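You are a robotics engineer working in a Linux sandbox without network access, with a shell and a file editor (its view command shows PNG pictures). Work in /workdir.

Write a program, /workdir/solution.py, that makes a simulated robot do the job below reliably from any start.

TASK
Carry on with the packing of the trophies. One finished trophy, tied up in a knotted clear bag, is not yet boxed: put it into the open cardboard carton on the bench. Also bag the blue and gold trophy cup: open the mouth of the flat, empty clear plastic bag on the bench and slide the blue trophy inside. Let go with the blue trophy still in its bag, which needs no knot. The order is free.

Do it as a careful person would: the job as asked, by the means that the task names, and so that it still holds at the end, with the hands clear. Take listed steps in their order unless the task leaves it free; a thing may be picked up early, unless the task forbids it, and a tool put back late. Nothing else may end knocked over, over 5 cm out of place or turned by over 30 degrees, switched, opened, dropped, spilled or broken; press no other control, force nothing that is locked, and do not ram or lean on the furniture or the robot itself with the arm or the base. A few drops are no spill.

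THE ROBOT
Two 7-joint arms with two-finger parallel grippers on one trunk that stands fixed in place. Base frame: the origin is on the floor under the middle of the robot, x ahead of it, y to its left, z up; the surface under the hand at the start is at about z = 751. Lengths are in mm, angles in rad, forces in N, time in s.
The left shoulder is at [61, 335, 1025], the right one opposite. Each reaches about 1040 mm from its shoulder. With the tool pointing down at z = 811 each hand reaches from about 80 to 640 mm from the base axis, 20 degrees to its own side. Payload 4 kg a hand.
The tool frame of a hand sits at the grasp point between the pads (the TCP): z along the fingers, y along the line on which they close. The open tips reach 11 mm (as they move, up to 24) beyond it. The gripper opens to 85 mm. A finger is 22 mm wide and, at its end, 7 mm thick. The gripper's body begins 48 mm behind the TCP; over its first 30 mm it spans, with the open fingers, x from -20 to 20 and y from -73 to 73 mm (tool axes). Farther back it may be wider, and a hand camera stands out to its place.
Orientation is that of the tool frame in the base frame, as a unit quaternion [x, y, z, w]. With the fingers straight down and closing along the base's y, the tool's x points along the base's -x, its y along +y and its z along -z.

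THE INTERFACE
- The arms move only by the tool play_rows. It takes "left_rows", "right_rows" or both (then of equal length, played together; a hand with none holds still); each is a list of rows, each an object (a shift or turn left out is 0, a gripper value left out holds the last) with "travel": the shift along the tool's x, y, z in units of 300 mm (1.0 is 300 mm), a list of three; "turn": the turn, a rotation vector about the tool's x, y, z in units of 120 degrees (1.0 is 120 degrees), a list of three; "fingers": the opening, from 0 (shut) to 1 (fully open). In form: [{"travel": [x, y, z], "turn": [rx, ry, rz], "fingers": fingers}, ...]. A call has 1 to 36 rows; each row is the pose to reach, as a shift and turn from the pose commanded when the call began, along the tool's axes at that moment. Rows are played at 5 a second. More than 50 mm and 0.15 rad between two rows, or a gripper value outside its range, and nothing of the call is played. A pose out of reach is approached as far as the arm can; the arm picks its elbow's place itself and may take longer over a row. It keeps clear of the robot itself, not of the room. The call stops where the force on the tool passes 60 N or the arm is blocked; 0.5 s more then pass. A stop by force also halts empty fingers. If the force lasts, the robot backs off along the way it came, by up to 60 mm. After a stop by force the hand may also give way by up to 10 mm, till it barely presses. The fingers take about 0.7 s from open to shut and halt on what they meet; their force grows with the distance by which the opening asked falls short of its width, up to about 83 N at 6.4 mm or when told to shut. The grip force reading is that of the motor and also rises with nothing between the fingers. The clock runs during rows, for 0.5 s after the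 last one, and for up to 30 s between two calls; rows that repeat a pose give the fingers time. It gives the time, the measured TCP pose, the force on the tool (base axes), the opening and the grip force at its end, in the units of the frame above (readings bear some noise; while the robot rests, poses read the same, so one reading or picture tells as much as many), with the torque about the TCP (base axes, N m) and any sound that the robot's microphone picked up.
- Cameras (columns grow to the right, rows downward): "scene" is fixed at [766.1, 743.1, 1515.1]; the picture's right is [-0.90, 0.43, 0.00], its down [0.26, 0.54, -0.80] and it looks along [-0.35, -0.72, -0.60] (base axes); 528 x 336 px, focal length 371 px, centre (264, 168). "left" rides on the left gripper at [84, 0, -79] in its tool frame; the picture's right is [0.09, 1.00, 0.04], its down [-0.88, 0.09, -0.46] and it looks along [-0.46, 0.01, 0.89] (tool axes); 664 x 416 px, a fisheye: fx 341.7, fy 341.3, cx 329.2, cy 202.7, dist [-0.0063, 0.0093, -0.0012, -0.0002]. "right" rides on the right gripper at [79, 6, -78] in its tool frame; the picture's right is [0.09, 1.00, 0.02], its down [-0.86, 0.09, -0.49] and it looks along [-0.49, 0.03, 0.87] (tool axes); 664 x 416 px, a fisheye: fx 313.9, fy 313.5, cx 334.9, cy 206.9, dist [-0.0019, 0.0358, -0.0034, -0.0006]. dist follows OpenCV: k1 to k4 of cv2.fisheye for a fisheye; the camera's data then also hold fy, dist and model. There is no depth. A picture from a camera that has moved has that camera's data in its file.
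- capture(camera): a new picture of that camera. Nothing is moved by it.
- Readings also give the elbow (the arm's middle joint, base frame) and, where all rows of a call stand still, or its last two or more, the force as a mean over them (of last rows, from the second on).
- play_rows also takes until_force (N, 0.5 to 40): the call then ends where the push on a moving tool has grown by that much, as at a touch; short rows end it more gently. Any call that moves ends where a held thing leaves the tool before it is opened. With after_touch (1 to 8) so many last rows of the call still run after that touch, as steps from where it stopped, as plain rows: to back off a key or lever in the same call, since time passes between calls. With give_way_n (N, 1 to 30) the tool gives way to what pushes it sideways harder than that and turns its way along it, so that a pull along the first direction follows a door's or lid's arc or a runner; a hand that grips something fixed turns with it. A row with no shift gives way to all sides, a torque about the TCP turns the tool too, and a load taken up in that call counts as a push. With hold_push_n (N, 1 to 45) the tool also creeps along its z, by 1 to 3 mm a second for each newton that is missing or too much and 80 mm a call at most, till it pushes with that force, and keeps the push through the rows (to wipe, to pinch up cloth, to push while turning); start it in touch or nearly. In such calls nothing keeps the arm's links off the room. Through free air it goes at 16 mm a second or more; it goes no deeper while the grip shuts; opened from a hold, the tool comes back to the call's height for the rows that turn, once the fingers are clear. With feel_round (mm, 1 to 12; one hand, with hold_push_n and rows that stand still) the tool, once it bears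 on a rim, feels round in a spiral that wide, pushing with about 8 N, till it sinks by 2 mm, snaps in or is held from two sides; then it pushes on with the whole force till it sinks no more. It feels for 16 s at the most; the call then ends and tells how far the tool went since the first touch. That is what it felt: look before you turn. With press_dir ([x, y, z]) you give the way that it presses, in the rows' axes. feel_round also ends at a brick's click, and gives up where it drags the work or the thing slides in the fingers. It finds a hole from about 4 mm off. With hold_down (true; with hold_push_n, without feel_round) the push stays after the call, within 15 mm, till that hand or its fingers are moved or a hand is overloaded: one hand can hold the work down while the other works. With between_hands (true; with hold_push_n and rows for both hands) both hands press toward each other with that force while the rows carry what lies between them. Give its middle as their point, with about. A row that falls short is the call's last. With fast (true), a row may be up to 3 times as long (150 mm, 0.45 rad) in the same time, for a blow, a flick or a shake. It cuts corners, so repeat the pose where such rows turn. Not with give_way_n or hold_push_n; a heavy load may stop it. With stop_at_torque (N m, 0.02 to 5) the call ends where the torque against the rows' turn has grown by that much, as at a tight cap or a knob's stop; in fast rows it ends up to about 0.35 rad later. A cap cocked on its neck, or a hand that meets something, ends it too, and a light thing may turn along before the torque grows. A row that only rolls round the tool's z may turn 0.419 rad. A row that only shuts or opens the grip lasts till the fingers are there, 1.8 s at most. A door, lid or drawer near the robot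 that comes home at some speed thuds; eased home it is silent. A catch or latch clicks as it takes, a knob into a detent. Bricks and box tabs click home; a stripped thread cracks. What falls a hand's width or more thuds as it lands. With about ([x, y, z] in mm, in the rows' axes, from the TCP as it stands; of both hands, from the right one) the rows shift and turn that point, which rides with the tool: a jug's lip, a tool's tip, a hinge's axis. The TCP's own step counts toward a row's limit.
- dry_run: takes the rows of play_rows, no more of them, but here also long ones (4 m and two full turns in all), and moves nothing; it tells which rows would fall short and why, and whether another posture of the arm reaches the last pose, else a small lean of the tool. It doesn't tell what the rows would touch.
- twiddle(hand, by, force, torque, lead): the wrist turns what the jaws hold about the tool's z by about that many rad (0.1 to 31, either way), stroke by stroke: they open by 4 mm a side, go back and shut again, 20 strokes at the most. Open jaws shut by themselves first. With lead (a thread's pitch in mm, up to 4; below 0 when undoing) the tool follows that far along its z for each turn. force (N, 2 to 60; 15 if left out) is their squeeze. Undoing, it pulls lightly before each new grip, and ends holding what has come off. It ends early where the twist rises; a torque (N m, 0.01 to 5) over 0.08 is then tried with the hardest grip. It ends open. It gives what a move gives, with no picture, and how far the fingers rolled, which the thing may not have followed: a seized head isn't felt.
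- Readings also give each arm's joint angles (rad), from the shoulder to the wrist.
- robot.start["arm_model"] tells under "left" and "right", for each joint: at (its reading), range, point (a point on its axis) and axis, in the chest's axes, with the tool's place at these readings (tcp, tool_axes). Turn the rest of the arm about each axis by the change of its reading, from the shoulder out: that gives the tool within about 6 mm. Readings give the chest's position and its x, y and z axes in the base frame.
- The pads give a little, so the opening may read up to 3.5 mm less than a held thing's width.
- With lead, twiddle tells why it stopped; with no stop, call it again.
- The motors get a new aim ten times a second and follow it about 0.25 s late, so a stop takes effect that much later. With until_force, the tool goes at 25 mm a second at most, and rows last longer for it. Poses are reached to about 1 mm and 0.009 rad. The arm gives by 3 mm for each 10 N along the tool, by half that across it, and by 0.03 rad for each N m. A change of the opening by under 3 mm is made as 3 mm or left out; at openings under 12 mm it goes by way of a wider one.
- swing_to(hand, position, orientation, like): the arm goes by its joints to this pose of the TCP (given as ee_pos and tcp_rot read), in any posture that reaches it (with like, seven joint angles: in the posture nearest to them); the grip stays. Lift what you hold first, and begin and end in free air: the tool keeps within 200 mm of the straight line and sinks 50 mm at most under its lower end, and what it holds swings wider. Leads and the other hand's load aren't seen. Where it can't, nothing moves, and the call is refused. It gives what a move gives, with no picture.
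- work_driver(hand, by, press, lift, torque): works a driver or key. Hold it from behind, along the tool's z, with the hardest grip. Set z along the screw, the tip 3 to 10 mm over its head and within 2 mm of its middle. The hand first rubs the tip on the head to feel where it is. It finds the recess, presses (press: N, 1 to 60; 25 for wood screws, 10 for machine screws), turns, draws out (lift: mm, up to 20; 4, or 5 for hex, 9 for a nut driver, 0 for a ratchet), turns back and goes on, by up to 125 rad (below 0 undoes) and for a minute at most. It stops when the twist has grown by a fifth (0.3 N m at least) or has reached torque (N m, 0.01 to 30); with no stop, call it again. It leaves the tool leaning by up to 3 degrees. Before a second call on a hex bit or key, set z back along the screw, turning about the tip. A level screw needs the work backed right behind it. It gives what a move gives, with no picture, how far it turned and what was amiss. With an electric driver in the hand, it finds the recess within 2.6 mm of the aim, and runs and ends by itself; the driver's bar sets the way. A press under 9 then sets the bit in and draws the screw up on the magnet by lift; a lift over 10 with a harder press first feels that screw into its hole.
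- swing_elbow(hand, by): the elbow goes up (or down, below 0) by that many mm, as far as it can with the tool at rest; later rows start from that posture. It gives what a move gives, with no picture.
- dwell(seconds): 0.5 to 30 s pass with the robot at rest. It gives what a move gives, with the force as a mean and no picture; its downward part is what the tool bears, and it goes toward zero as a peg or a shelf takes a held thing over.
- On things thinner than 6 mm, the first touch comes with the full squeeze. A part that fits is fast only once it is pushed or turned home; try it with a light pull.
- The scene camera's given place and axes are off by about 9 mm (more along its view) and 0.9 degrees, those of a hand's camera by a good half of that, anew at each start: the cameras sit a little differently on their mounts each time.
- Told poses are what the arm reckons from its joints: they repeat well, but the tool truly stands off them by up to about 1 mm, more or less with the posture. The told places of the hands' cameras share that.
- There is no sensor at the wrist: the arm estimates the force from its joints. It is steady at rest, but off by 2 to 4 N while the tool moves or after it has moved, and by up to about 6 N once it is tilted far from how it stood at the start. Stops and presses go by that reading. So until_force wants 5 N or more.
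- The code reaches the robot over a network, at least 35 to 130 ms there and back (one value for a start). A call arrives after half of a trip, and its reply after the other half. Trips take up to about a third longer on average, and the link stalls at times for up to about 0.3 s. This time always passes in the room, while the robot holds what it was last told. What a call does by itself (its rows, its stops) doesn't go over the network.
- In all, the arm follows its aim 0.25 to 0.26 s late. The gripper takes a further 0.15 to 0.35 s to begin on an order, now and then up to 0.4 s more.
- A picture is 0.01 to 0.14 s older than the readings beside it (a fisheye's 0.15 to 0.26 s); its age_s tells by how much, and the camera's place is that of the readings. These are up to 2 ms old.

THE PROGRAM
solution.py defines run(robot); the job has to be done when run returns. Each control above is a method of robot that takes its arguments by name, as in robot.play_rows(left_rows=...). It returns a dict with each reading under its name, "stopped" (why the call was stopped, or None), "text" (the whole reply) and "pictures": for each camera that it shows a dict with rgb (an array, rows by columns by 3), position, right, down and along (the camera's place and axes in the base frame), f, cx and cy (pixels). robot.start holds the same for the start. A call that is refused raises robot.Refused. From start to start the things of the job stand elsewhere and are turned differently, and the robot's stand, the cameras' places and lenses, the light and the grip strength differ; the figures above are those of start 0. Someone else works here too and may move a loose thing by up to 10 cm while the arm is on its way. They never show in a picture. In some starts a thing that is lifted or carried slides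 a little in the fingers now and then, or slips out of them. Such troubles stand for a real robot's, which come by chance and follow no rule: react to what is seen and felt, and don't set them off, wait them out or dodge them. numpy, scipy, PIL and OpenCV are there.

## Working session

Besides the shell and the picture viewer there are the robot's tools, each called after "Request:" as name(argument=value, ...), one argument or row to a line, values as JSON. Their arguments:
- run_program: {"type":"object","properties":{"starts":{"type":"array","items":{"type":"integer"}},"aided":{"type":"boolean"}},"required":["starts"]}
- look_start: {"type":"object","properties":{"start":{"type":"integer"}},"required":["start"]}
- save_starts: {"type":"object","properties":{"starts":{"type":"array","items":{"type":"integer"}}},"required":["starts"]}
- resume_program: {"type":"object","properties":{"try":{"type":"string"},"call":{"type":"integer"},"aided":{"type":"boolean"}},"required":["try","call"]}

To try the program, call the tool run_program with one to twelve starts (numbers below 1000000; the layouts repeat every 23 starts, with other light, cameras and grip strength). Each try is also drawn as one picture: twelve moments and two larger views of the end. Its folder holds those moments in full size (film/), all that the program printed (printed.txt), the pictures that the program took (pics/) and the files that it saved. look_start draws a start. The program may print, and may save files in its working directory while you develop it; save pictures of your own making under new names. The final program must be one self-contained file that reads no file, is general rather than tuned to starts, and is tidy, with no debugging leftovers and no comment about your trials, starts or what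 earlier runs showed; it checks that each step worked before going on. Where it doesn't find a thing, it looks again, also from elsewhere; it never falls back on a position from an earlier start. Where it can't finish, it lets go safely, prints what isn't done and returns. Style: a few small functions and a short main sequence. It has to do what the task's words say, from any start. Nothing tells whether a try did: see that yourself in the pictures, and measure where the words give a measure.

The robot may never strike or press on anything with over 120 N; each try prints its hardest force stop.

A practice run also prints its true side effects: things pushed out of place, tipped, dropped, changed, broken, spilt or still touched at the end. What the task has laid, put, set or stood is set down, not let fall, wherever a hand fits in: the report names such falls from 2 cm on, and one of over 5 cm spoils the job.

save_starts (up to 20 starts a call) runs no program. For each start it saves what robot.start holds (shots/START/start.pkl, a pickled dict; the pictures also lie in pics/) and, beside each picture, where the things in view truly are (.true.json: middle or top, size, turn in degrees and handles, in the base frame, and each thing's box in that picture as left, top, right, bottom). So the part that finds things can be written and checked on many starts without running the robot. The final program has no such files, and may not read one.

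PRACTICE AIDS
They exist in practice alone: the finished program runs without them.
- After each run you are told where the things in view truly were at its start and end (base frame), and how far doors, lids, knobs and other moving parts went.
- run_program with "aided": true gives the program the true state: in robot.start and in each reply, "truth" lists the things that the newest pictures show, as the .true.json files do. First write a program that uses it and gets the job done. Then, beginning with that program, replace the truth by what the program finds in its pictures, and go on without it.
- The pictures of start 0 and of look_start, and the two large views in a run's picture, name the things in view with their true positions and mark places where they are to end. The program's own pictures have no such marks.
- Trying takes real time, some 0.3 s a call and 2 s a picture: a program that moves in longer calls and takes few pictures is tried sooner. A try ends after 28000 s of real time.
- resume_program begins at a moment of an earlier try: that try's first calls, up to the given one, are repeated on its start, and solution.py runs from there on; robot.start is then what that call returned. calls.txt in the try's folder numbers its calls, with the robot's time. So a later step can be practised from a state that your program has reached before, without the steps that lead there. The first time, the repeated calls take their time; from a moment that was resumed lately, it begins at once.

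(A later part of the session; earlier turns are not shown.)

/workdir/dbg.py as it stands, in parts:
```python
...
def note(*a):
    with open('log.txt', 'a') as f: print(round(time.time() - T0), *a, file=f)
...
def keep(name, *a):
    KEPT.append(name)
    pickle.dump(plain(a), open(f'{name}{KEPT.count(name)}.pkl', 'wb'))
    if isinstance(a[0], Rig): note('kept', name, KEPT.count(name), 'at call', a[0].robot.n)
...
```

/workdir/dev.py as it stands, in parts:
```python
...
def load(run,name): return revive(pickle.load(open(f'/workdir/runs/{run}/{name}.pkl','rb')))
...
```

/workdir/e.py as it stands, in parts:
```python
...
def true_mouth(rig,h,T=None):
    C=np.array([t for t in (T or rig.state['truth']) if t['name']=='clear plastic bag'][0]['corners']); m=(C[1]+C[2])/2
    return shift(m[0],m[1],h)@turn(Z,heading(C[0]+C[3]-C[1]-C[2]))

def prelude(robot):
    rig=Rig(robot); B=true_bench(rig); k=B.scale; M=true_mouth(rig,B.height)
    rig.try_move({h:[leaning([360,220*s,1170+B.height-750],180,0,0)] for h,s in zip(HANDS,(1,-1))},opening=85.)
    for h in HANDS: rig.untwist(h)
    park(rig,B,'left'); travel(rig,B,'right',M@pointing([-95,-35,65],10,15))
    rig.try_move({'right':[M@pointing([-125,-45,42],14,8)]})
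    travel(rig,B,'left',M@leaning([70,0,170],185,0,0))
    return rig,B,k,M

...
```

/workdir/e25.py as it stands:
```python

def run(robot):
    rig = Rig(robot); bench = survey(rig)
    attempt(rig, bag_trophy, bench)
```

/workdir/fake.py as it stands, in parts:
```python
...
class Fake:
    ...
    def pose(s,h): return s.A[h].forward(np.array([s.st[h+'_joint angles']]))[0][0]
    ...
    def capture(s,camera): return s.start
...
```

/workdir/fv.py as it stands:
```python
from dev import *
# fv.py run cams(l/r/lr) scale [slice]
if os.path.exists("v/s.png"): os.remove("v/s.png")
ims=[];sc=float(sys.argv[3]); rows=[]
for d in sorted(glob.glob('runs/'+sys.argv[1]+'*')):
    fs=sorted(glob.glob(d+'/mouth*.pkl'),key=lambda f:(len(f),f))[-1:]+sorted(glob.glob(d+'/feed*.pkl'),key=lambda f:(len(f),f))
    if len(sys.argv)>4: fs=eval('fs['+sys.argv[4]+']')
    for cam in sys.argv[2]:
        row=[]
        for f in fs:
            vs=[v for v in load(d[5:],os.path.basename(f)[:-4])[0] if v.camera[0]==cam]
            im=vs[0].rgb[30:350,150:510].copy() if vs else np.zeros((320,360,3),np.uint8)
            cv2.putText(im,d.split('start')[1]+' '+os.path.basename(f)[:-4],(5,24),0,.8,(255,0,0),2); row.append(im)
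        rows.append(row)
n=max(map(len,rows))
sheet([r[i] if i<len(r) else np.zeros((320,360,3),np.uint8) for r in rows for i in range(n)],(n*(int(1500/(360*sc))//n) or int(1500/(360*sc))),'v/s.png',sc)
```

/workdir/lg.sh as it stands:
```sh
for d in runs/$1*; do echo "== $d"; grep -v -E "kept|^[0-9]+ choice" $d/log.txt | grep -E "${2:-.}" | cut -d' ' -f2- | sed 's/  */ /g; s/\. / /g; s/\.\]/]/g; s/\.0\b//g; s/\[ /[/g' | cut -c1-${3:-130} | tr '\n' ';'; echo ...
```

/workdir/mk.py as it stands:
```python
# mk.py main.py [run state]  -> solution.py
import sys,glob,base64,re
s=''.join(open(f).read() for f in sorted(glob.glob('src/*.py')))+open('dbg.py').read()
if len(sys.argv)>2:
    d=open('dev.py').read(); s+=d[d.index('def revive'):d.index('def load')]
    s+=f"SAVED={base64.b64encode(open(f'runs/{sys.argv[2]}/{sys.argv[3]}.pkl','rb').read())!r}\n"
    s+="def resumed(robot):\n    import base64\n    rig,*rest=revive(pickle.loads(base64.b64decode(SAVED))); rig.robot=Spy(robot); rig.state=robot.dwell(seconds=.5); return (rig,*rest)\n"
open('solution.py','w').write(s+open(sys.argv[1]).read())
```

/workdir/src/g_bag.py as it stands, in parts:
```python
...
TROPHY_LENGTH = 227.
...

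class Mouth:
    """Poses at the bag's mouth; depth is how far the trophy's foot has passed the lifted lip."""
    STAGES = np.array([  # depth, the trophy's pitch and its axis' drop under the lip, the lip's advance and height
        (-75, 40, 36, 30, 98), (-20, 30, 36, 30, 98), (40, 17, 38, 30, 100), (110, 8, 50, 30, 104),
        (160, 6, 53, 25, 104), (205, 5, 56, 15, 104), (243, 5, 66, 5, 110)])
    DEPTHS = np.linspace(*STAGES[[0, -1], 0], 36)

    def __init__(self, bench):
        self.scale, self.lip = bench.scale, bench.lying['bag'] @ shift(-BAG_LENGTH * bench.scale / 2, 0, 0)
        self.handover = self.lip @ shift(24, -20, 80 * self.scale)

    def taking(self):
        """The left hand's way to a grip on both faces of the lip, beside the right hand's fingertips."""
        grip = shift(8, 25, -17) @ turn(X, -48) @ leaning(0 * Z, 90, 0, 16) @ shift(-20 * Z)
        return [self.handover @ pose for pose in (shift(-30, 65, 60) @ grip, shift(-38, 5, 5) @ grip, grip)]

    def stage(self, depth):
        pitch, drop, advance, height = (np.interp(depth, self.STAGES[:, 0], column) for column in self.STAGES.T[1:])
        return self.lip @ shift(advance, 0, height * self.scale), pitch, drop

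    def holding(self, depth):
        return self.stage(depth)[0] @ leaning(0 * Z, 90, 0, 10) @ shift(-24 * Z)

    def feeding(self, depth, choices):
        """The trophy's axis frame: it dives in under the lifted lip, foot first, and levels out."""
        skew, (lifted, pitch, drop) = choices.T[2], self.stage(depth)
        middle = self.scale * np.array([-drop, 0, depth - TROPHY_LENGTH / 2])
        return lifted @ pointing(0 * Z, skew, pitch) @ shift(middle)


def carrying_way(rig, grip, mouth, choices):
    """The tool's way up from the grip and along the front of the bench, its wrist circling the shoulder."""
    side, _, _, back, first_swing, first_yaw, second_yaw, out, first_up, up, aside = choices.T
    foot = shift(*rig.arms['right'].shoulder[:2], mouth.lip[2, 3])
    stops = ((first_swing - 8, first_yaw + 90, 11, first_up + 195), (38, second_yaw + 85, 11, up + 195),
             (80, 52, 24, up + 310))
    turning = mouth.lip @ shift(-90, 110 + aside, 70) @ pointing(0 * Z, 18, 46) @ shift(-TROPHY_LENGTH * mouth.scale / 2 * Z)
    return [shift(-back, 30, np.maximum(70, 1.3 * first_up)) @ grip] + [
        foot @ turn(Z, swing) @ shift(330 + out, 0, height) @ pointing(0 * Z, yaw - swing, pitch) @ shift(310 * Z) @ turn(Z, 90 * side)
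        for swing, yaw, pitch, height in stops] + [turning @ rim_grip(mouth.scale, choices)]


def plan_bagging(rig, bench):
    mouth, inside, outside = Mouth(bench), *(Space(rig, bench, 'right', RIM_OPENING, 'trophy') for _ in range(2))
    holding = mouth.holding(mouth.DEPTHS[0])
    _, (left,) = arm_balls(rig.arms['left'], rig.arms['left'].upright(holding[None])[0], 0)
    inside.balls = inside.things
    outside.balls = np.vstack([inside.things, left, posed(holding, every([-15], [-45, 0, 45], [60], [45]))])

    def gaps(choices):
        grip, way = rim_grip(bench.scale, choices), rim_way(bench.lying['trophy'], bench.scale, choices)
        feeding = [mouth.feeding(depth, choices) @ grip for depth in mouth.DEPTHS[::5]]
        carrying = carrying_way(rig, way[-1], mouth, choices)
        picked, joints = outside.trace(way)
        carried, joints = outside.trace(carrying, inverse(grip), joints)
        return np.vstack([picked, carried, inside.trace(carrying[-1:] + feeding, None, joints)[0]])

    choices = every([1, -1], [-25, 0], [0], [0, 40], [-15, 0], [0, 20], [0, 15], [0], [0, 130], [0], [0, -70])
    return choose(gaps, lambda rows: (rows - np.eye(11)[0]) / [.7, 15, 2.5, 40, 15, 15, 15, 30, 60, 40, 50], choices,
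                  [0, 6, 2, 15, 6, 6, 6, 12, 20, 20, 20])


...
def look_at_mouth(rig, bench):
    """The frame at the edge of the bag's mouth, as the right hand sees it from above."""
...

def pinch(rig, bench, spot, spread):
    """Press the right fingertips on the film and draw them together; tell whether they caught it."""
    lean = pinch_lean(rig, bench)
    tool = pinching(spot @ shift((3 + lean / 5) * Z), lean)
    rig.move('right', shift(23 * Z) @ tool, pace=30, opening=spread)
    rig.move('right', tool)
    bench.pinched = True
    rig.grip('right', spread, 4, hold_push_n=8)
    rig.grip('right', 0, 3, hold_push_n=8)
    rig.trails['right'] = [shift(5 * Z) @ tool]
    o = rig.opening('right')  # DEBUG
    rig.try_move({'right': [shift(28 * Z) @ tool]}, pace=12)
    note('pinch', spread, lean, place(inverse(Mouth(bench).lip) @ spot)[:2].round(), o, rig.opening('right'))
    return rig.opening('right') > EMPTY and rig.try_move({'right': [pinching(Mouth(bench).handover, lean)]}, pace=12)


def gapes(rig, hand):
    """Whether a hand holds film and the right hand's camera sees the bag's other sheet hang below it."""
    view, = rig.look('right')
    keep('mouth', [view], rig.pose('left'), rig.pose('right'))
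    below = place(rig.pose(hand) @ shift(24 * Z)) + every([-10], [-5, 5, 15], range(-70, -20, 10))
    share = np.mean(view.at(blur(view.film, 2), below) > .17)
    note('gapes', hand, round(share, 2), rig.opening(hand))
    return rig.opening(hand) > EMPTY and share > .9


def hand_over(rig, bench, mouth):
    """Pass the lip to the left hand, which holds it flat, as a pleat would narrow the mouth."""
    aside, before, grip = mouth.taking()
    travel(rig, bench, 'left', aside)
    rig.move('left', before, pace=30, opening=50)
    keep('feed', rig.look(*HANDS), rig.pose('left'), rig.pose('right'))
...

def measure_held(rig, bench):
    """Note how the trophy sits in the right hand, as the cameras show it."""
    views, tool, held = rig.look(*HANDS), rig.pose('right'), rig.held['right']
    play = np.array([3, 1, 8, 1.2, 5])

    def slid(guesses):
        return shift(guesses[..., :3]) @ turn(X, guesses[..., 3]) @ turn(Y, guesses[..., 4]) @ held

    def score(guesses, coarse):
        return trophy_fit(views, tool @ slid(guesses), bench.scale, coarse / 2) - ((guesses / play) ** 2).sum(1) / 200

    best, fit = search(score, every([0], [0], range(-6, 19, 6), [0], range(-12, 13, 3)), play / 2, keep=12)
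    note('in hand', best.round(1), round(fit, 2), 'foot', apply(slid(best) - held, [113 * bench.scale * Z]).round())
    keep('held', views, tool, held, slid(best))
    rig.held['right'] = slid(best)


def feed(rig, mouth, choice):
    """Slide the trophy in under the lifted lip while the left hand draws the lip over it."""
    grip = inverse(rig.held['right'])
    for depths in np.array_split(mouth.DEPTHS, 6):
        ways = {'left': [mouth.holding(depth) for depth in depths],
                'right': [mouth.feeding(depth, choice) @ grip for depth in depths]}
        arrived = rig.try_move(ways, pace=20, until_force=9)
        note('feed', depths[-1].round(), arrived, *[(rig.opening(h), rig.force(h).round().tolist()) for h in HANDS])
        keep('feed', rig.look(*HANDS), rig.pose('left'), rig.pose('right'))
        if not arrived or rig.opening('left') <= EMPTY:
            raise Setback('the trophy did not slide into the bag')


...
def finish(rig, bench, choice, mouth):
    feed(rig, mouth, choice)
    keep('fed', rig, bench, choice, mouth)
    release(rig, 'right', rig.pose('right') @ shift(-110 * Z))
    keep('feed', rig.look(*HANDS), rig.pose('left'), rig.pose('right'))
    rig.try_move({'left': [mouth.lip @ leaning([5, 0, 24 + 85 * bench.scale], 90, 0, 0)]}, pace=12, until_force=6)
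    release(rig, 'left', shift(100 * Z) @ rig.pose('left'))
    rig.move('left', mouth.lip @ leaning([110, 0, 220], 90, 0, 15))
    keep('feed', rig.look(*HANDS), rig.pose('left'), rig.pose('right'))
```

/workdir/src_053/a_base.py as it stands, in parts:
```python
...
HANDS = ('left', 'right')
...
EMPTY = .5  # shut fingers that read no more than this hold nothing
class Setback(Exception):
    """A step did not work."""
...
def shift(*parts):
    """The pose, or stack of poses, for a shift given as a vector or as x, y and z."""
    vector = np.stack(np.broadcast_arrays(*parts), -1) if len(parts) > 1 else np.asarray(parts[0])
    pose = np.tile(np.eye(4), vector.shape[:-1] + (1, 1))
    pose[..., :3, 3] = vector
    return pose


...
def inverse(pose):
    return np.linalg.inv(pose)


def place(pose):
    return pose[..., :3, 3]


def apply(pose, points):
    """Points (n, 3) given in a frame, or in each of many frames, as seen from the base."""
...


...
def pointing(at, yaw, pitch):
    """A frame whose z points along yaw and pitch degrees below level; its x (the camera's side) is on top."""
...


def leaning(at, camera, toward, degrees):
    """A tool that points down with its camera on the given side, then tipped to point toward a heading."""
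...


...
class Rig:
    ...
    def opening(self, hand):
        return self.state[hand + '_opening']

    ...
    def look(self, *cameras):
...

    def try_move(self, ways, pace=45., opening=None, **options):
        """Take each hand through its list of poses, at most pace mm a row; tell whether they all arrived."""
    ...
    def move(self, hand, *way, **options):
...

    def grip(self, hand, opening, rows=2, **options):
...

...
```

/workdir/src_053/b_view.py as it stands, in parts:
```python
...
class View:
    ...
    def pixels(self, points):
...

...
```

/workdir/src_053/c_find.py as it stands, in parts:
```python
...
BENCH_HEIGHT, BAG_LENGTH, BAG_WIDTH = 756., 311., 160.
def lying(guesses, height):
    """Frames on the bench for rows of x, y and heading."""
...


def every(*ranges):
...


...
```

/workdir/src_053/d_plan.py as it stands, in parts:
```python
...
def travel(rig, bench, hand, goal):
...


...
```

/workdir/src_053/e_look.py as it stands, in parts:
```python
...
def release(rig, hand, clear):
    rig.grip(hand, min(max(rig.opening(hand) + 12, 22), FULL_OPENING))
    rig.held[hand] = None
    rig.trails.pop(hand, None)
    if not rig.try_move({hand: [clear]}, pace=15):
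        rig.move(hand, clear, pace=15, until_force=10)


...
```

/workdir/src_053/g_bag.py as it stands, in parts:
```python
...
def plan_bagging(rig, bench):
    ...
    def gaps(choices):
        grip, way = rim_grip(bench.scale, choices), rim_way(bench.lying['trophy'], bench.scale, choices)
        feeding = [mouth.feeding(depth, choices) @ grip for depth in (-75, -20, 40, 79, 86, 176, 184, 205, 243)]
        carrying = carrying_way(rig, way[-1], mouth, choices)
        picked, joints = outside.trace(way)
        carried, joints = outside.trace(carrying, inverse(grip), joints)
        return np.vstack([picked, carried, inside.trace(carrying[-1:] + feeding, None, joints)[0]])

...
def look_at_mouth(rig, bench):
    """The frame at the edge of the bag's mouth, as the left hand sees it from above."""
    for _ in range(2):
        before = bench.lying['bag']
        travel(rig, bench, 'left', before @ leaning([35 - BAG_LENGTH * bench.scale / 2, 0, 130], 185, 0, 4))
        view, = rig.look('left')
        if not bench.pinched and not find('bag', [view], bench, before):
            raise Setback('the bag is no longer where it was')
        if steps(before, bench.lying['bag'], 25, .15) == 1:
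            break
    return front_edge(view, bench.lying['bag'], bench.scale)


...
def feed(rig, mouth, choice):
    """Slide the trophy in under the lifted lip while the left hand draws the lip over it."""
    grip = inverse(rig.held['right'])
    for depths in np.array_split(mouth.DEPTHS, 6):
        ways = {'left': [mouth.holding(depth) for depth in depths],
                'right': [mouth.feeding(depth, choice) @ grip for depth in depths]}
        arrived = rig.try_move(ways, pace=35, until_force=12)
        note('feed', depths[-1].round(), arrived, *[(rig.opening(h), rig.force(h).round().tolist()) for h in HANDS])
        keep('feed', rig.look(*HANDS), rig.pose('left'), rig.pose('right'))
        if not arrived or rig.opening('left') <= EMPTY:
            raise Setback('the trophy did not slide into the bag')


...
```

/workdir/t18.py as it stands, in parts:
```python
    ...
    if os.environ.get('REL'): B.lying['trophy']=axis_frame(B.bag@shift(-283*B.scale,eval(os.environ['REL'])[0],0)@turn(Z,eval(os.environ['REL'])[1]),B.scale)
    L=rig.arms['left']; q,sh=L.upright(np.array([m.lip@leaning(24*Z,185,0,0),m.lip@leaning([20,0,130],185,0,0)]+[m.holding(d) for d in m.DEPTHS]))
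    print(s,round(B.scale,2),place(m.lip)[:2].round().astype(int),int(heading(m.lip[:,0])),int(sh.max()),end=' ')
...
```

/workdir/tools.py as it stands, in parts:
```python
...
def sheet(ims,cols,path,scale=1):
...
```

View /workdir/v/s.png

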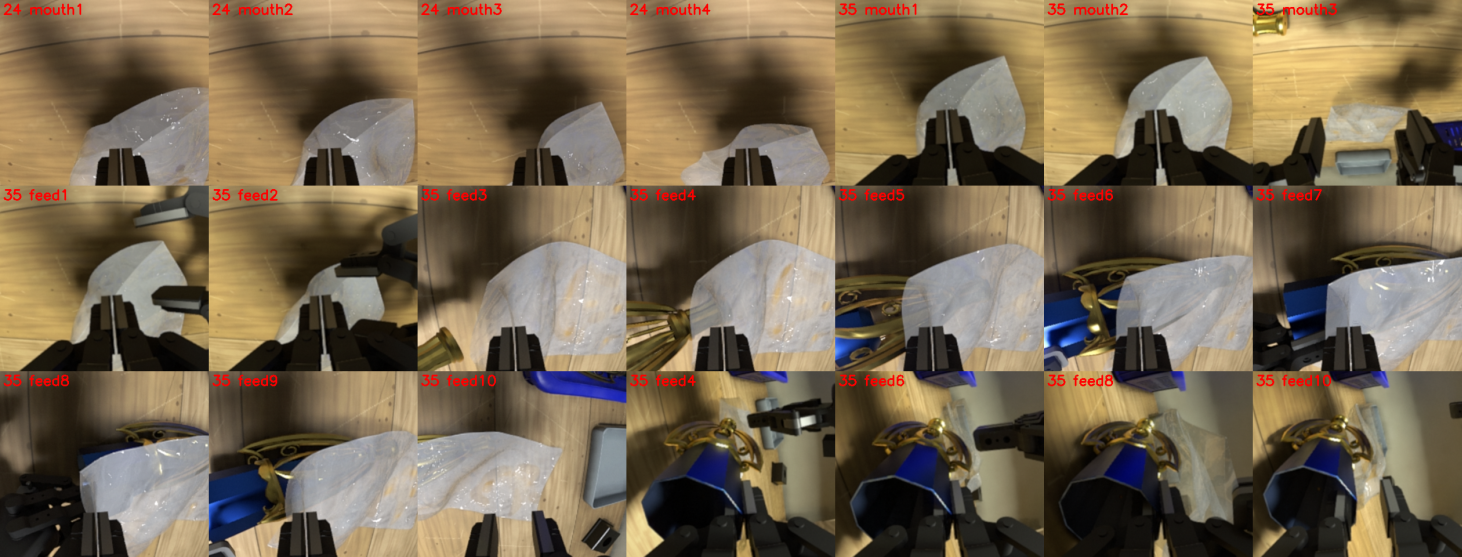

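```bash
cd /workdir && cat pw.py | head -20; cat > e34.py <<'E'
def lpinch(rig,spot,cam,spread,push=8,lean=0):
    tool = spot @ leaning(0*Z,cam,0,lean) @ shift(-24*Z)
    rig.move('left', shift(30*Z)@tool, pace=45, opening=spread)
    rig.move('left', shift((3+.19*abs(lean))*Z)@tool)
    rig.grip('left', spread, 4, hold_push_n=push)
    rig.grip('left', 0, 3, hold_push_n=push); o=rig.opening('left')
    rig.try_move({'left':[shift(30*Z)@tool]},pace=12); o2=rig.opening('left')
    if o2>EMPTY:
        rig.try_move({'left':[shift(25,0,85)@tool]},pace=15); keep('shot',rig.look('right'),f'{cam} {spread} {rig.opening("left")}')
        note('lifted at',rig.robot.n)
        rig.try_move({'left':[shift(0,0,8)@tool]},pace=20)
    release(rig,'left',shift(40*Z)@tool)
    return o,o2
def run(robot):
    rig,B,k,M=prelude(robot)
    for cam,inset,y,spread,push in TESTS:
        T=rig.robot.capture(camera='right')['truth']; m=true_mouth(rig,B.height,T)
        note(cam,inset,y,spread,push,place(inverse(M)@m)[:2].round(),lpinch(rig,m@shift(inset,y,0),cam,spread,push))
TESTS=[(90,16,0,26,8),(90,24,0,30,8),(90,22,0,40,8),(90,8,0,30,8),(90,27,0,50,8),(135,18,0,30,8),(45,18,0,30,8),(90,10,0,40,14)]
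E
cat exp.py e34.py > e.py; python mk.py e.py; python fake.py 24 35
```

```text
from dev import *
ims=[];W,H=int(sys.argv[2]),int(sys.argv[3]); span=float(sys.argv[4]); cols=1440//W
for d in sorted(glob.glob('runs/'+sys.argv[1]+'*')):
    shots,M=load(d[5:],'shots1')
    for t,v in shots:
        y,z=np.meshgrid(np.linspace(span,-span,W),np.linspace(2*span*H/W-20,-20,H)); g=apply(M,np.c_[0*y.ravel(),y.ravel(),z.ravel()]).reshape(H,W,3)
        im=cv2.remap(v.rgb,np.float32(v.pixels(g)),None,cv2.INTER_CUBIC); im=np.clip(im*(235/np.percentile(im,99)),0,255).astype(np.uint8); cv2.putText(im,f'{d[-2:]} {t}',(5,18),0,.55,(255,0,0),2); ims.append(im)
    while len(ims)%cols: ims.append(0*im)
sheet(ims,cols,'v/s.png',1)
short left [23.] [[ 0.4  0.1 -0.1  1.   0.   2.   2.7]]
short left [51.] [[ 0.3  0.1 -0.   1.   0.   2.   2.8]]
short right [21.] [[ 0.4  0.1  0.   1.  -0.   2.   2.7]]
short right [52.] [[ 0.4  0.1  0.   1.  -0.   2.   2.8]]
short left [3.] [[ 0.4  0.7 -0.1  0.9  0.1  1.5  3. ]]
short left [24.] [[ 0.3  0.7 -0.2  0.9  0.2  1.5  3. ]]
short left [35.] [[ 0.2  0.8 -0.4  1.   0.3  1.5  3. ]]
short left [41.] [[ 0.1  0.8 -0.7  1.   0.5  1.5  3. ]]
short left [44.] [[ 0.1  0.9 -0.9  1.   0.7  1.5  3. ]]
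short left [48.] [[-0.   1.  -1.2  1.1  0.9  1.6  3. ]]
short left [55.] [[-0.1  1.1 -1.4  1.1  1.1  1.7  3. ]]
short left [69.] [[-0.1  1.2 -1.6  1.1  1.2  1.8  3. ]]
short left [89.] [[-0.1  1.3 -1.8  1.2  1.4  1.9  3. ]]
short left [116.] [[-0.   1.4 -1.9  1.2  1.5  2.   3. ]]
short left [148.] [[-0.   1.4 -2.   1.2  1.5  2.   3. ]]
24   File "/workdir/solution.py", line 1245, in run
    note(cam,inset,y,spread,push,place(inverse(M)@m)[:2].round(),lpinch(rig,m@shift(inset,y,0),cam,spread,push))
<run_path>.Setback: the left hand did not get there (out of reach)

short left [10.] [[ 0.3  0.7 -0.2  1.5  0.2  1.   3. ]]
short left [15.] [[ 0.2  0.7 -0.4  1.5  0.3  1.   3. ]]
short left [17.] [[ 0.1  0.8 -0.6  1.5  0.5  1.   3. ]]
short left [18.] [[ 0.   0.8 -0.7  1.5  0.6  1.   3. ]]
short left [20.] [[-0.   0.9 -0.9  1.6  0.8  1.1  3. ]]
short left [24.] [[-0.1  1.  -1.   1.6  0.9  1.1  3. ]]
short left [31.] [[-0.1  1.1 -1.2  1.6  1.1  1.2  3. ]]
short left [44.] [[-0.2  1.2 -1.3  1.6  1.2  1.3  3. ]]
short left [62.] [[-0.2  1.3 -1.5  1.6  1.3  1.5  3. ]]
short left [55.] [[-0.2  1.4 -1.6  1.6  1.4  1.6  3. ]]
35   File "/workdir/solution.py", line 1245, in run
    note(cam,inset,y,spread,push,place(inverse(M)@m)[:2].round(),lpinch(rig,m@shift(inset,y,0),cam,spread,push))
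<run_path>.Setback: the left hand did not get there (out of reach)
```

```bash
cd /workdir && sed -i 's/1170+B.height/1130+B.height/' exp.py; sed -i 's/^TESTS=.*/TESTS=[(270,16,0,26,8),(270,24,0,30,8),(270,22,0,40,8),(270,8,0,30,8),(270,27,0,50,8),(225,18,0,30,8),(315,18,0,30,8),(270,10,0,40,14)]/' e34.py; cat exp.py e34.py > e.py; python mk.py e.py; python fake.py 24 35 | tail -4
cat > sv.py <<'E'
from dev import *
if os.path.exists("v/s.png"): os.remove("v/s.png")
ims=[]; sc=float(sys.argv[2])
for d in sorted(glob.glob('runs/'+sys.argv[1]+'*')):
    for f in sorted(glob.glob(d+'/shot*.pkl'),key=lambda f:(len(f),f)):
        vs,t=load(d[5:],os.path.basename(f)[:-4])
        for v in vs:
            im=v.rgb[10:270,190:490].copy(); cv2.putText(im,d.split('start')[1]+' '+t,(5,20),0,.65,(255,0,0),2); ims.append(im)
sheet(ims,int(1500/(300*sc)),'v/s.png',sc)
E
```

```text
24 ok [ 0.6  0.7  0.3  1.3 -0.2  1.2  1.3] [ 1.4  1.   0.   2.3 -1.1 -1.5 -0.1]
35 ok [ 0.7  0.7  0.4  1.7 -0.3  0.8  1.3] [ 1.5  1.4  0.   2.2 -1.1 -1.6 -0.4]
```

Request:
run_program(
  starts=[24,35],
  aided=true,
)

```text
start 24: the program ran to its end; ended at 133 s after 92 calls; force stops 0; side effects: bag was pushed out of place; stock cup lies mostly off the cloth; picture: runs/057_start24/film.png
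truly, at the start (base frame, mm): knotted trophy pack middle [386.0, 374.0, 891.0], turned 9.0 degrees; packing carton middle [770.0, -505.0, 945.0], turned -13.0 degrees; trophy cup middle [406.0, -204.0, 901.0], turned 90.0 degrees; clear plastic bag middle [725.0, 93.0, 867.0]; packing carton left flap middle [566.0, -457.0, 1093.0], turned to 125.1 degrees (shut 0.0, open 125.0)
truly, at the end (base frame, mm): knotted trophy pack middle [386.0, 374.0, 891.0], turned 9.0 degrees; packing carton middle [770.0, -505.0, 945.0], turned -13.0 degrees; trophy cup middle [406.0, -204.0, 901.0], turned 90.0 degrees; clear plastic bag middle [632.0, 72.0, 878.0]; trophy cup middle [906.0, 293.0, 910.0], turned 161.0 degrees; weighing tray middle [1028.0, 40.0, 886.0], turned 0.0 degrees; trophy cup middle [614.0, 414.0, 901.0], turned -99.0 degrees; trophy base middle [1031.0, -163.0, 892.0], turned -32.0 degrees; packing carton rear flap middle [808.0, -342.0, 1112.0], turned to 96.0 degrees (shut 0.0, open 110.0)
truly, parts that move: packing carton left flap turns from 0 (shut) to 125 (open) degrees: 125.1 at the start, 125.1 to 125.1 on the way, 125.1 at the end; packing carton rear flap turns from 0 (shut) to 110 (open) degrees: 96 at the start, 96 to 96 on the way, 96 at the end

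start 35: the program ran to its end; ended at 137 s after 94 calls; force stops 0; side effects: bag was pushed out of place; stock cup lies mostly off the cloth; picture: runs/057_start35/film.png
truly, at the start (base frame, mm): knotted trophy pack middle [312.0, 338.0, 764.0], turned 32.0 degrees; packing carton middle [789.0, -457.0, 810.0], turned 5.0 degrees; trophy cup middle [395.0, -156.0, 772.0], turned 97.0 degrees; clear plastic bag middle [638.0, 126.0, 743.0]
truly, at the end (base frame, mm): knotted trophy pack middle [312.0, 338.0, 764.0], turned 32.0 degrees; packing carton middle [789.0, -457.0, 810.0], turned 5.0 degrees; trophy cup middle [395.0, -156.0, 772.0], turned 97.0 degrees; clear plastic bag middle [632.0, 17.0, 749.0]; trophy base middle [920.0, -98.0, 763.0], turned -29.0 degrees; weighing tray middle [901.0, 109.0, 760.0], turned 6.0 degrees; packing carton rear flap middle [778.0, -314.0, 953.0], turned to 96.0 degrees (shut 0.0, open 110.0); trophy cup middle [774.0, 312.0, 780.0], turned -155.0 degrees; trophy cup middle [515.0, 390.0, 772.0], turned -74.0 degrees; trophy lid middle [889.0, 324.0, 784.0], turned -155.0 degrees
truly, parts that move: packing carton left flap turns from 0 (shut) to 125 (open) degrees: 125 at the start, 125 to 125 on the way, 125 at the end; packing carton rear flap turns from 0 (shut) to 110 (open) degrees: 96 at the start, 96 to 96 on the way, 96 at the end
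```

```bash
cd /workdir && bash lg.sh 057; python sv.py 057 1
```

```text
== runs/057_start24
270 16 0 26 8 [0 0] (0, 0);lifted at 29;270 24 0 30 8 [-4 -3] (1.2, 1.2);lifted at 41;270 22 0 40 8 [-8 -4] (1.5, 1.5);270 8 0 30 8 [-16 -6] (0, 0);lifted at 61;270 27 0 50 8 [-33 -5] (1.5, 1.5);225 18 0 30 8 [-47 -7] (0, 0);315 18 0 30 8 [-60 5] (0, 0);lifted at 89;270 10 0 40 14 [99 -73] (1.5, 1.5);
== runs/057_start35
270 16 0 26 8 [-0 0] (0.8, 0.4);lifted at 29;270 24 0 30 8 [-18 -1] (1.6, 1.6);lifted at 41;270 22 0 40 8 [122 -77] (2, 2);270 8 0 30 8 [124 -89] (0, 0);lifted at 61;270 27 0 50 8 [124 -93] (1.6, 1.6);lifted at 74;225 18 0 30 8 [-8 -77] (1.2, 1.2);315 18 0 30 8 [120 -150] (0, 0);270 10 0 40 14 [130 -159] (0, 0);
```

View /workdir/v/s.png

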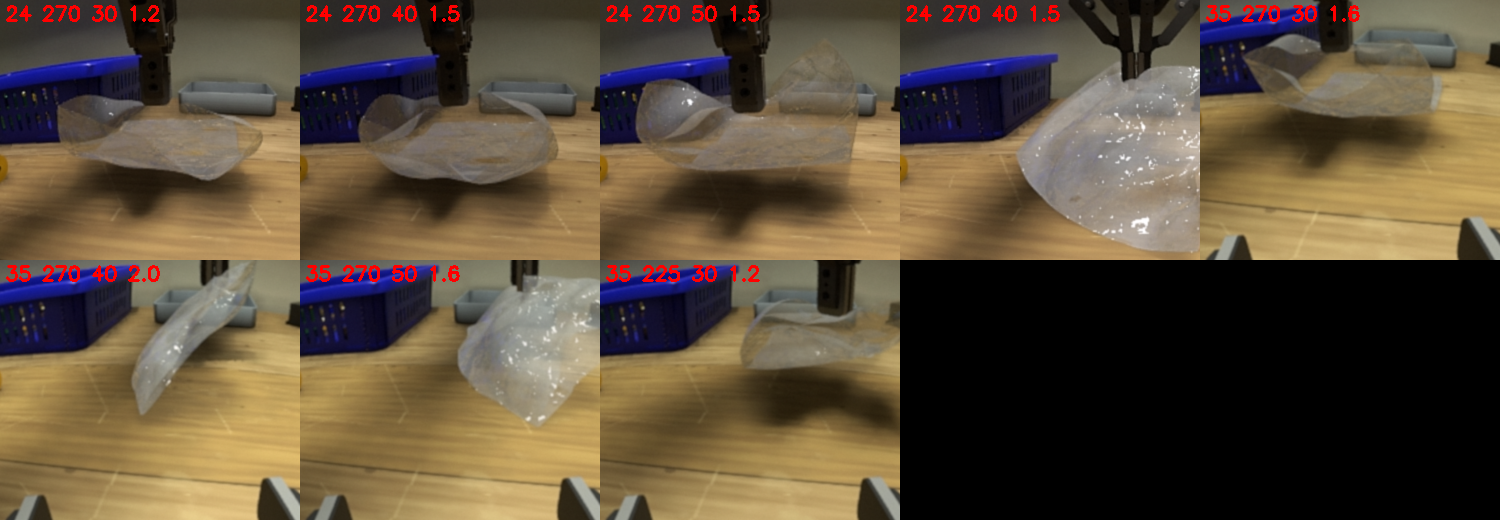

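```bash
cd /workdir && cp -r src src_056 && cp src_053/g_bag.py src/g_bag.py && python - <<'E'
p='src/g_bag.py'; s=open(p).read()
a=s.index("class Mouth"); b=s.index("def carrying_way")
s=s[:a]+'''PINCHING = leaning(24 * Z, 90, 0, 0)  # the left tool over a spot of the bag, closing along the bag's length


class Mouth:
    """Poses at the bag's mouth; depth is how far the trophy's foot has passed the left fingertips."""
    STAGES = np.array([  # depth, the trophy's pitch and its axis' drop under the fingertips, their advance and height
        (-75, 40, 25, 45, 85), (-20, 32, 25, 45, 85), (40, 19, 32, 45, 90), (110, 9, 50, 45, 104),
        (160, 6, 54, 40, 106), (200, 6, 56, 35, 106), (235, 6, 60, 30, 108)])
    DEPTHS = np.linspace(*STAGES[[0, -1], 0], 36)

    def __init__(self, bench):
        self.scale, self.lip = bench.scale, bench.lying['bag'] @ shift(-BAG_LENGTH * bench.scale / 2, 0, 0)

    def stage(self, depth):
        pitch, drop, advance, height = (np.interp(depth, self.STAGES[:, 0], column) for column in self.STAGES.T[1:])
        return self.lip @ shift(advance, 0, height * self.scale), pitch, drop

    def holding(self, depth):
        return self.stage(depth)[0] @ PINCHING

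    def feeding(self, depth, choices):
        """The trophy's axis frame: it dives in under the lifted lip, foot first, and levels out."""
        skew, (lifted, pitch, drop) = choices.T[2], self.stage(depth)
        middle = self.scale * np.array([-drop, 0, depth - TROPHY_LENGTH / 2])
        return lifted @ pointing(0 * Z, skew, pitch) @ shift(middle)


'''+s[b:]
s=s.replace("for depth in (-75, -20, 40, 79, 86, 176, 184, 205, 243)]","for depth in mouth.DEPTHS[::5]]")
s=s.replace("every([-15], [-45, 0, 45], [60], [45])","every([-50, 0, 50], [0], [55], [45])")
s=s.replace("pace=35, until_force=12","pace=20, until_force=9")
s=s.replace("leaning([35 - BAG_LENGTH * bench.scale / 2, 0, 130], 185, 0, 4)","leaning([40 - BAG_LENGTH * bench.scale / 2, 0, 165], 90, 0, 10)")
a=s.index("def pinch("); b=s.index("def measure_held")
s=s[:a]+'''def pinch(rig, bench, spot, spread):
    """Press the left fingertips on the film and draw them together; tell whether they caught it."""
    tool = spot @ PINCHING
    rig.move('left', shift(26 * Z) @ tool, pace=30, opening=spread)
    rig.move('left', shift(3 * Z) @ tool)
    bench.pinched = True
    rig.grip('left', spread, 4, hold_push_n=8)
    rig.grip('left', 0, 3, hold_push_n=8)
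    rig.trails['left'] = [shift(8 * Z) @ tool]
    o = rig.opening('left')  # DEBUG
    rig.try_move({'left': [shift(30 * Z) @ tool]}, pace=12)
    note('pinch', spread, place(inverse(Mouth(bench).lip) @ spot)[:2].round(), o, rig.opening('left'))
    return rig.opening('left') > EMPTY


def open_mouth(rig, bench):
    """Pinch up a fold across the upper sheet, which leaves the mouth its full width, and lift it."""
    for spread in 32, 36, 40, 44:
        if pinch(rig, bench, look_at_mouth(rig, bench) @ shift(23 * bench.scale * X), spread):
            mouth = Mouth(bench)
            lifted = rig.try_move({'left': [mouth.holding(mouth.DEPTHS[0])]}, pace=12)
            keep('mouth', rig.look('left'), rig.pose('left'), rig.pose('right'))
            if lifted and rig.opening('left') > EMPTY:
                return mouth
            note('mouth not open', lifted, rig.opening('left'))
            rig.try_move({'left': rig.trails['left'][:1]}, pace=15)
        release(rig, 'left', shift(30 * Z) @ rig.pose('left'))
    raise Setback('the mouth of the bag did not open')


'''+s[b:]
a=s.index("    release(rig, 'right', rig.pose('right') @ shift(-110")
s=s[:a]+'''    rig.try_move({'right': [shift(-11 * bench.scale * Z) @ rig.pose('right')]}, pace=3, until_force=5)
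    release(rig, 'right', shift(-100 * mouth.feeding(mouth.DEPTHS[-1], choice)[:3, 2]) @ rig.pose('right'))
    keep('feed', rig.look(*HANDS), rig.pose('left'), rig.pose('right'))
    rig.try_move({'left': [mouth.lip @ shift(25, 0, 85 * bench.scale) @ PINCHING]}, pace=12, until_force=6)
    release(rig, 'left', shift(80 * Z) @ rig.pose('left'))
    rig.move('left', mouth.lip @ leaning([70, 20, 220], 90, 0, 20))
    keep('feed', rig.look(*HANDS), rig.pose('left'), rig.pose('right'))
'''
open(p,'w').write(s)
p='src/e_look.py'; s=open(p).read()
s=s.replace("rig.opening(hand) + 12, 22)","rig.opening(hand) + 12, 28)")
open(p,'w').write(s)
E
sed -i 's/m.lip@leaning(24\*Z,185,0,0),m.lip@leaning(\[20,0,130\],185,0,0)/m.lip@shift(25*X)@PINCHING,m.lip@leaning([40,0,165],90,0,10),m.lip@leaning([70,20,220],90,0,20)/' t18.py; python t18.py 24 27 30 31 35 41 | cut -c1-150; python mk.py e25.py
```

```text
24 1.13 [543  95] 0 0 [ 1  0  0  1  0 -1 -1  0 -1  0 -7] 30 0 44  hands (-1, 235, 0, 2) 22
27 1.1 [665 165] -4 0 [   1    4    0   -2    0    2    6    1   -1    1 -103] 30 0 43  hands (-1, 235, 0, 2) 21
30 1.13 [468  11] -2 0 [  1 -23  -5  96   4  -1  19 -19 138 -31  44] 17 31 51 17:mast/11 hands (10, 235, 0, 2) 22
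31 1.13 [542  72] 1 0 [1 0 0 0 0 0 0 0 0 0 0] 30 0 45  hands (-1, 235, 0, 2) 22
35 0.98 [483 112] 5 0 [1 0 0 0 0 0 0 0 0 0 0] 30 0 41  hands (-4, 235, 0, 2) 19
41 0.99 [507 -37] -6 0 [ -1  -4   0  78 -22   8  -4 -13 159  40 -66] 27 4 45  hands (-3, 235, 0, 6) 19
```

Request:
run_program(
  starts=[24,35,31],
  aided=true,
)

```text
start 24: the program ran to its end; ended at 204 s after 114 calls; force stops 0; side effects: bag was pushed out of place; stock cup lies mostly off the cloth; picture: runs/058_start24/film.png
truly, at the start (base frame, mm): knotted trophy pack middle [386.0, 374.0, 891.0], turned 9.0 degrees; packing carton middle [770.0, -505.0, 945.0], turned -13.0 degrees; trophy cup middle [406.0, -204.0, 901.0], turned 90.0 degrees; clear plastic bag middle [725.0, 93.0, 867.0]; packing carton left flap middle [566.0, -457.0, 1093.0], turned to 125.1 degrees (shut 0.0, open 125.0)
truly, at the end (base frame, mm): knotted trophy pack middle [386.0, 374.0, 891.0], turned 9.0 degrees; packing carton middle [770.0, -505.0, 945.0], turned -13.0 degrees; trophy cup middle [702.0, 100.0, 901.0], turned 9.0 degrees; clear plastic bag middle [698.0, -24.0, 883.0]; trophy cup middle [614.0, 414.0, 901.0], turned -99.0 degrees; trophy cup middle [906.0, 293.0, 910.0], turned 161.0 degrees
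truly, parts that move: packing carton left flap turns from 0 (shut) to 125 (open) degrees: 125.1 at the start, 125.1 to 125.1 on the way, 125.1 at the end; packing carton rear flap turns from 0 (shut) to 110 (open) degrees: 96 at the start, 96 to 96 on the way, 96 at the end; packing carton near flap turns from 0 (shut) to 140 (open) degrees: 140.3 at the start, 140.3 to 140.3 on the way, 140.3 at the end

start 35: the program ran to its end; ended at 173 s after 103 calls; force stops 0; side effects: none; picture: runs/058_start35/film.png
truly, at the start (base frame, mm): knotted trophy pack middle [312.0, 338.0, 764.0], turned 32.0 degrees; packing carton middle [789.0, -457.0, 810.0], turned 5.0 degrees; trophy cup middle [395.0, -156.0, 772.0], turned 97.0 degrees; clear plastic bag middle [638.0, 126.0, 743.0]
truly, at the end (base frame, mm): knotted trophy pack middle [312.0, 338.0, 764.0], turned 32.0 degrees; packing carton middle [789.0, -457.0, 810.0], turned 5.0 degrees; trophy cup middle [620.0, 130.0, 772.0], turned 13.0 degrees; clear plastic bag middle [610.0, 121.0, 767.0]; trophy cup middle [515.0, 390.0, 772.0], turned -74.0 degrees; trophy cup middle [774.0, 312.0, 780.0], turned -155.0 degrees; shallow crate middle [765.0, 427.0, 791.0], turned 6.0 degrees; trophy cup middle [768.0, 427.0, 779.0], turned -3.0 degrees; weighing tray middle [901.0, 109.0, 760.0], turned 6.0 degrees; trophy lid middle [889.0, 324.0, 784.0], turned -155.0 degrees
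truly, parts that move: packing carton left flap turns from 0 (shut) to 125 (open) degrees: 125 at the start, 125 to 125 on the way, 125 at the end; packing carton near flap turns from 0 (shut) to 140 (open) degrees: 140.1 at the start, 140.1 to 140.1 on the way, 140.1 at the end; packing carton rear flap turns from 0 (shut) to 110 (open) degrees: 96 at the start, 96 to 96 on the way, 96 at the end

start 31: the program ran to its end; ended at 195 s after 113 calls; force stops 0; side effects: bag was pushed out of place; picture: runs/058_start31/film.png
truly, at the start (base frame, mm): knotted trophy pack middle [377.0, 340.0, 874.0], turned 19.0 degrees; packing carton middle [744.0, -274.0, 927.0], turned -174.0 degrees; trophy cup middle [420.0, -230.0, 884.0], turned 92.0 degrees; clear plastic bag middle [724.0, 78.0, 850.0]; packing carton right flap middle [563.0, -293.0, 1087.0], turned to 104.0 degrees (shut 0.0, open 110.0); packing carton near flap middle [721.0, -57.0, 1065.0], turned to 140.0 degrees (shut 0.0, open 140.0)
truly, at the end (base frame, mm): knotted trophy pack middle [377.0, 340.0, 874.0], turned 19.0 degrees; packing carton middle [744.0, -274.0, 927.0], turned -174.0 degrees; trophy cup middle [705.0, 89.0, 884.0], turned 14.0 degrees; clear plastic bag middle [667.0, 18.0, 882.0]; packing carton near flap middle [721.0, -57.0, 1065.0], turned to 140.0 degrees (shut 0.0, open 140.0); trophy cup middle [603.0, 393.0, 884.0], turned -78.0 degrees; packing carton right flap middle [563.0, -293.0, 1087.0], turned to 104.0 degrees (shut 0.0, open 110.0); trophy cup middle [897.0, 284.0, 893.0], turned 163.0 degrees
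truly, parts that move: packing carton right flap turns from 0 (shut) to 110 (open) degrees: 104 at the start, 104 to 104 on the way, 104 at the end; packing carton near flap turns from 0 (shut) to 140 (open) degrees: 140 at the start, 140 to 140 on the way, 140 at the end; packing carton rear flap turns from 0 (shut) to 110 (open) degrees: 96 at the start, 96 to 96 on the way, 96 at the end
```

```bash
cd /workdir && bash lg.sh 058 "pinch|mouth|held|hand|feed|SET|STOP|close"; grep "kept" runs/058*/log.txt; python fv.py 058 l .46
```

```text
== runs/058_start24
pinch 32 [24 12] 1.5 0;pinch 36 [32 11] 2 1.5;close trophy 0.38 [-1 9 -11];held 6.5 53.5;in hand [6.7 1.4 0.8 -0.5 -0.2] 0.18 foot [[6 4 1]];feed -31 True (1.5, [-2, -2, -0]) (6.5, [3, 2, 1]);feed 22 True (1.5, [0, 0, -1]) (6.5, [1, 2, 0]);feed 76 True (1.5, [-0, 0, 1]) (6.5, [1, 3, 0]);feed 129 True (1.5, [1, 1, 1]) (6.5, [2, 4, 0]);feed 182 True (1.5, [-2, 1, 1]) (6.5, [0, 3, -1]);feed 235 True (1.5, [1, 2, 3]) (6.5, [-2, 4, -4]);
== runs/058_start31
pinch 32 [25 11] 0 0;pinch 36 [30 11] 1.5 1.5;close trophy 0.43 [-1 10 -9];held 6.4 95.6;in hand [5.1 1 -3.4 0.4 2.2] 0.17 foot [[15 -1 -4]];feed -31 True (1.5, [-2, -1, 0]) (6.4, [-0, -0, -1]);feed 22 True (1.5, [0, -0, -1]) (6.4, [1, -0, -4]);feed 76 True (1.5, [0, -1, -0]) (6.4, [-1, -1, -3]);feed 129 True (1.5, [-1, -1, -2]) (6.4, [1, -0, -4]);feed 182 True (1.5, [1, -2, -1]) (6.4, [0, 1, -2]);feed 235 True (1.5, [6, -0, 1]) (6.4, [-4, -0, -5]);
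== runs/058_start35
pinch 32 [19 -3] 1.2 1.2;close trophy 0.49 [-1 12 -11];held 6.4 71.4;in hand [5.9 0.8 -2.9 -0.4 -0 ] 0.28 foot [[6 2 -3]];feed -31 True (1.2, [-1, 2, 0]) (6, [1, 0, 0]);feed 22 True (1.2, [-1, 3, -0]) (6, [2, 1, -1]);feed 76 True (1.2, [-1, 2, -1]) (6, [1, -1, 1]);feed 129 True (1.2, [-1, 1, -0]) (6, [2, 1, 0]);feed 182 True (1.2, [4, 2, -4]) (6, [-2, 1, 5]);feed 235 True (1.2, [5, 3, 2]) (6, [-3, 0, -1]);STOP call 91 play_rows row 4 (right hand): the force on the tool changed by as much as [1.3, 1.7, 1.9] [1.5, 0.7, 1.7];
runs/058_start24/log.txt:90 kept state 1 at call 26
runs/058_start24/log.txt:455 kept ready 1 at call 77
runs/058_start24/log.txt:656 kept fed 1 at call 101
runs/058_start31/log.txt:87 kept state 1 at call 26
runs/058_start31/log.txt:690 kept ready 1 at call 76
runs/058_start31/log.txt:977 kept fed 1 at call 100
runs/058_start35/log.txt:85 kept state 1 at call 26
runs/058_start35/log.txt:342 kept ready 1 at call 66
runs/058_start35/log.txt:459 kept fed 1 at call 90
```

View /workdir/v/s.png

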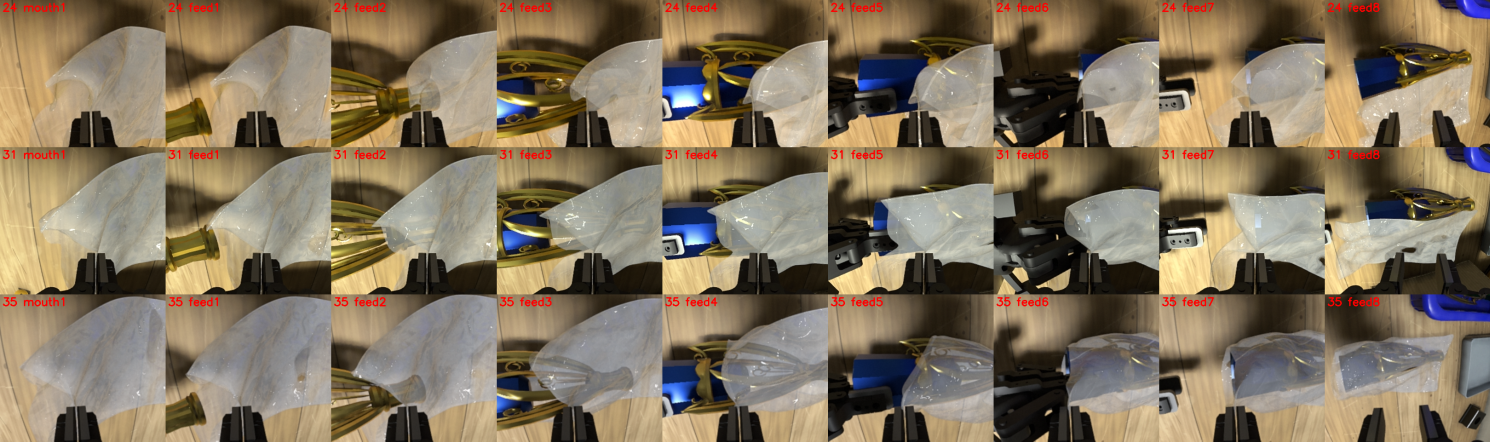

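```bash
cd /workdir && cat > zv.py <<'E'
from dev import *
# zv.py run names : zoom of right camera about left fingertips
if os.path.exists("v/s.png"): os.remove("v/s.png")
ims=[]
for n in sys.argv[2].split(','):
  for d in sorted(glob.glob('runs/'+sys.argv[1]+'*')):
    x=load(d[5:],n); L=load(d[5:],'feed1')[1]
    for v in x[0]:
        if v.camera[0] in sys.argv[3]:
            p=apply(L,[[0,0,55]]); c=v.pixels(p)[0]; w=int(min(400,260*v.focal[0]/np.linalg.norm(p-place(v.pose))))
            im=cv2.resize(cv2.getRectSubPix(v.rgb,(w,w),tuple(map(float,c))),(360,360),interpolation=cv2.INTER_CUBIC)
            ims.append(np.ascontiguousarray(np.rot90(im,-1 if v.camera=='right' else 0)))
sheet(ims,int(sys.argv[4]),'v/s.png',float(sys.argv[5]))
E
python zv.py 058 held1,feed2 r 6 .69
```

```text
(no output)
```

View /workdir/v/s.png

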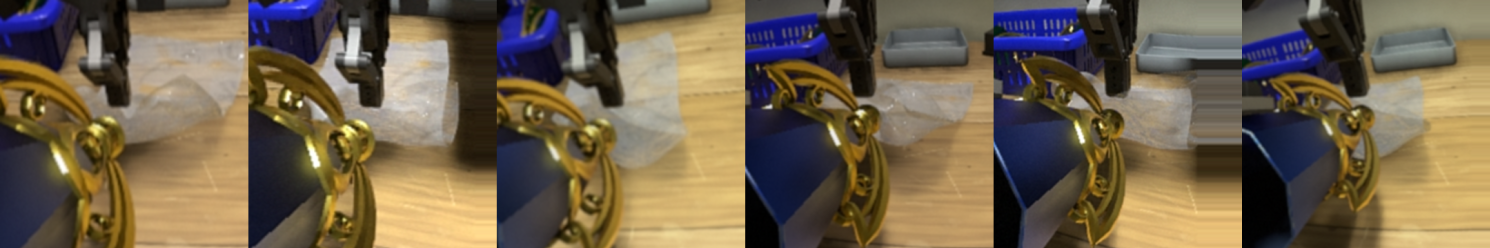

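```bash
cd /workdir && for s in 24 31; do grep -n capture runs/058_start$s/calls.txt | sed -n '10,14p' | cut -c1-50 | tr '\n' ' '; echo; done; cat > e35.py <<'E'
def run(robot):
    rig,B=resumed(robot); m=Mouth(B); M=m.lip; k=B.scale; rig.grip('right',85)
    travel(rig,B,'right',M@pointing([-125,-45,75],14,15))
    rig.try_move({'right':[M@pointing([-115,-25,45],10,6)]})
    for x,h,lean,tw in ((45,85,0,0),(45,85,25,0),(30,85,-25,0),(20,85,0,0),(45,85,0,-45),(60,130,0,0),(50,50,0,0)):
        rig.try_move({'left':[M@leaning([x,0,h*k],90+tw,0,lean)@shift(-24*Z)]},pace=25)
        keep('shot',rig.look('right'),f'{x} {h} {lean} {tw}')
E
python mk.py e35.py 058_start31 state1
```

```text
35:35 78.8 s capture 45:45 95.6 s capture 53:53 110.0 s capture 65:65 141.7 s capture 68:68 144.4 s capture 
35:35 78.4 s capture 45:45 91.5 s capture 53:53 102.5 s capture 64:64 134.0 s capture 67:67 136.6 s capture 
```

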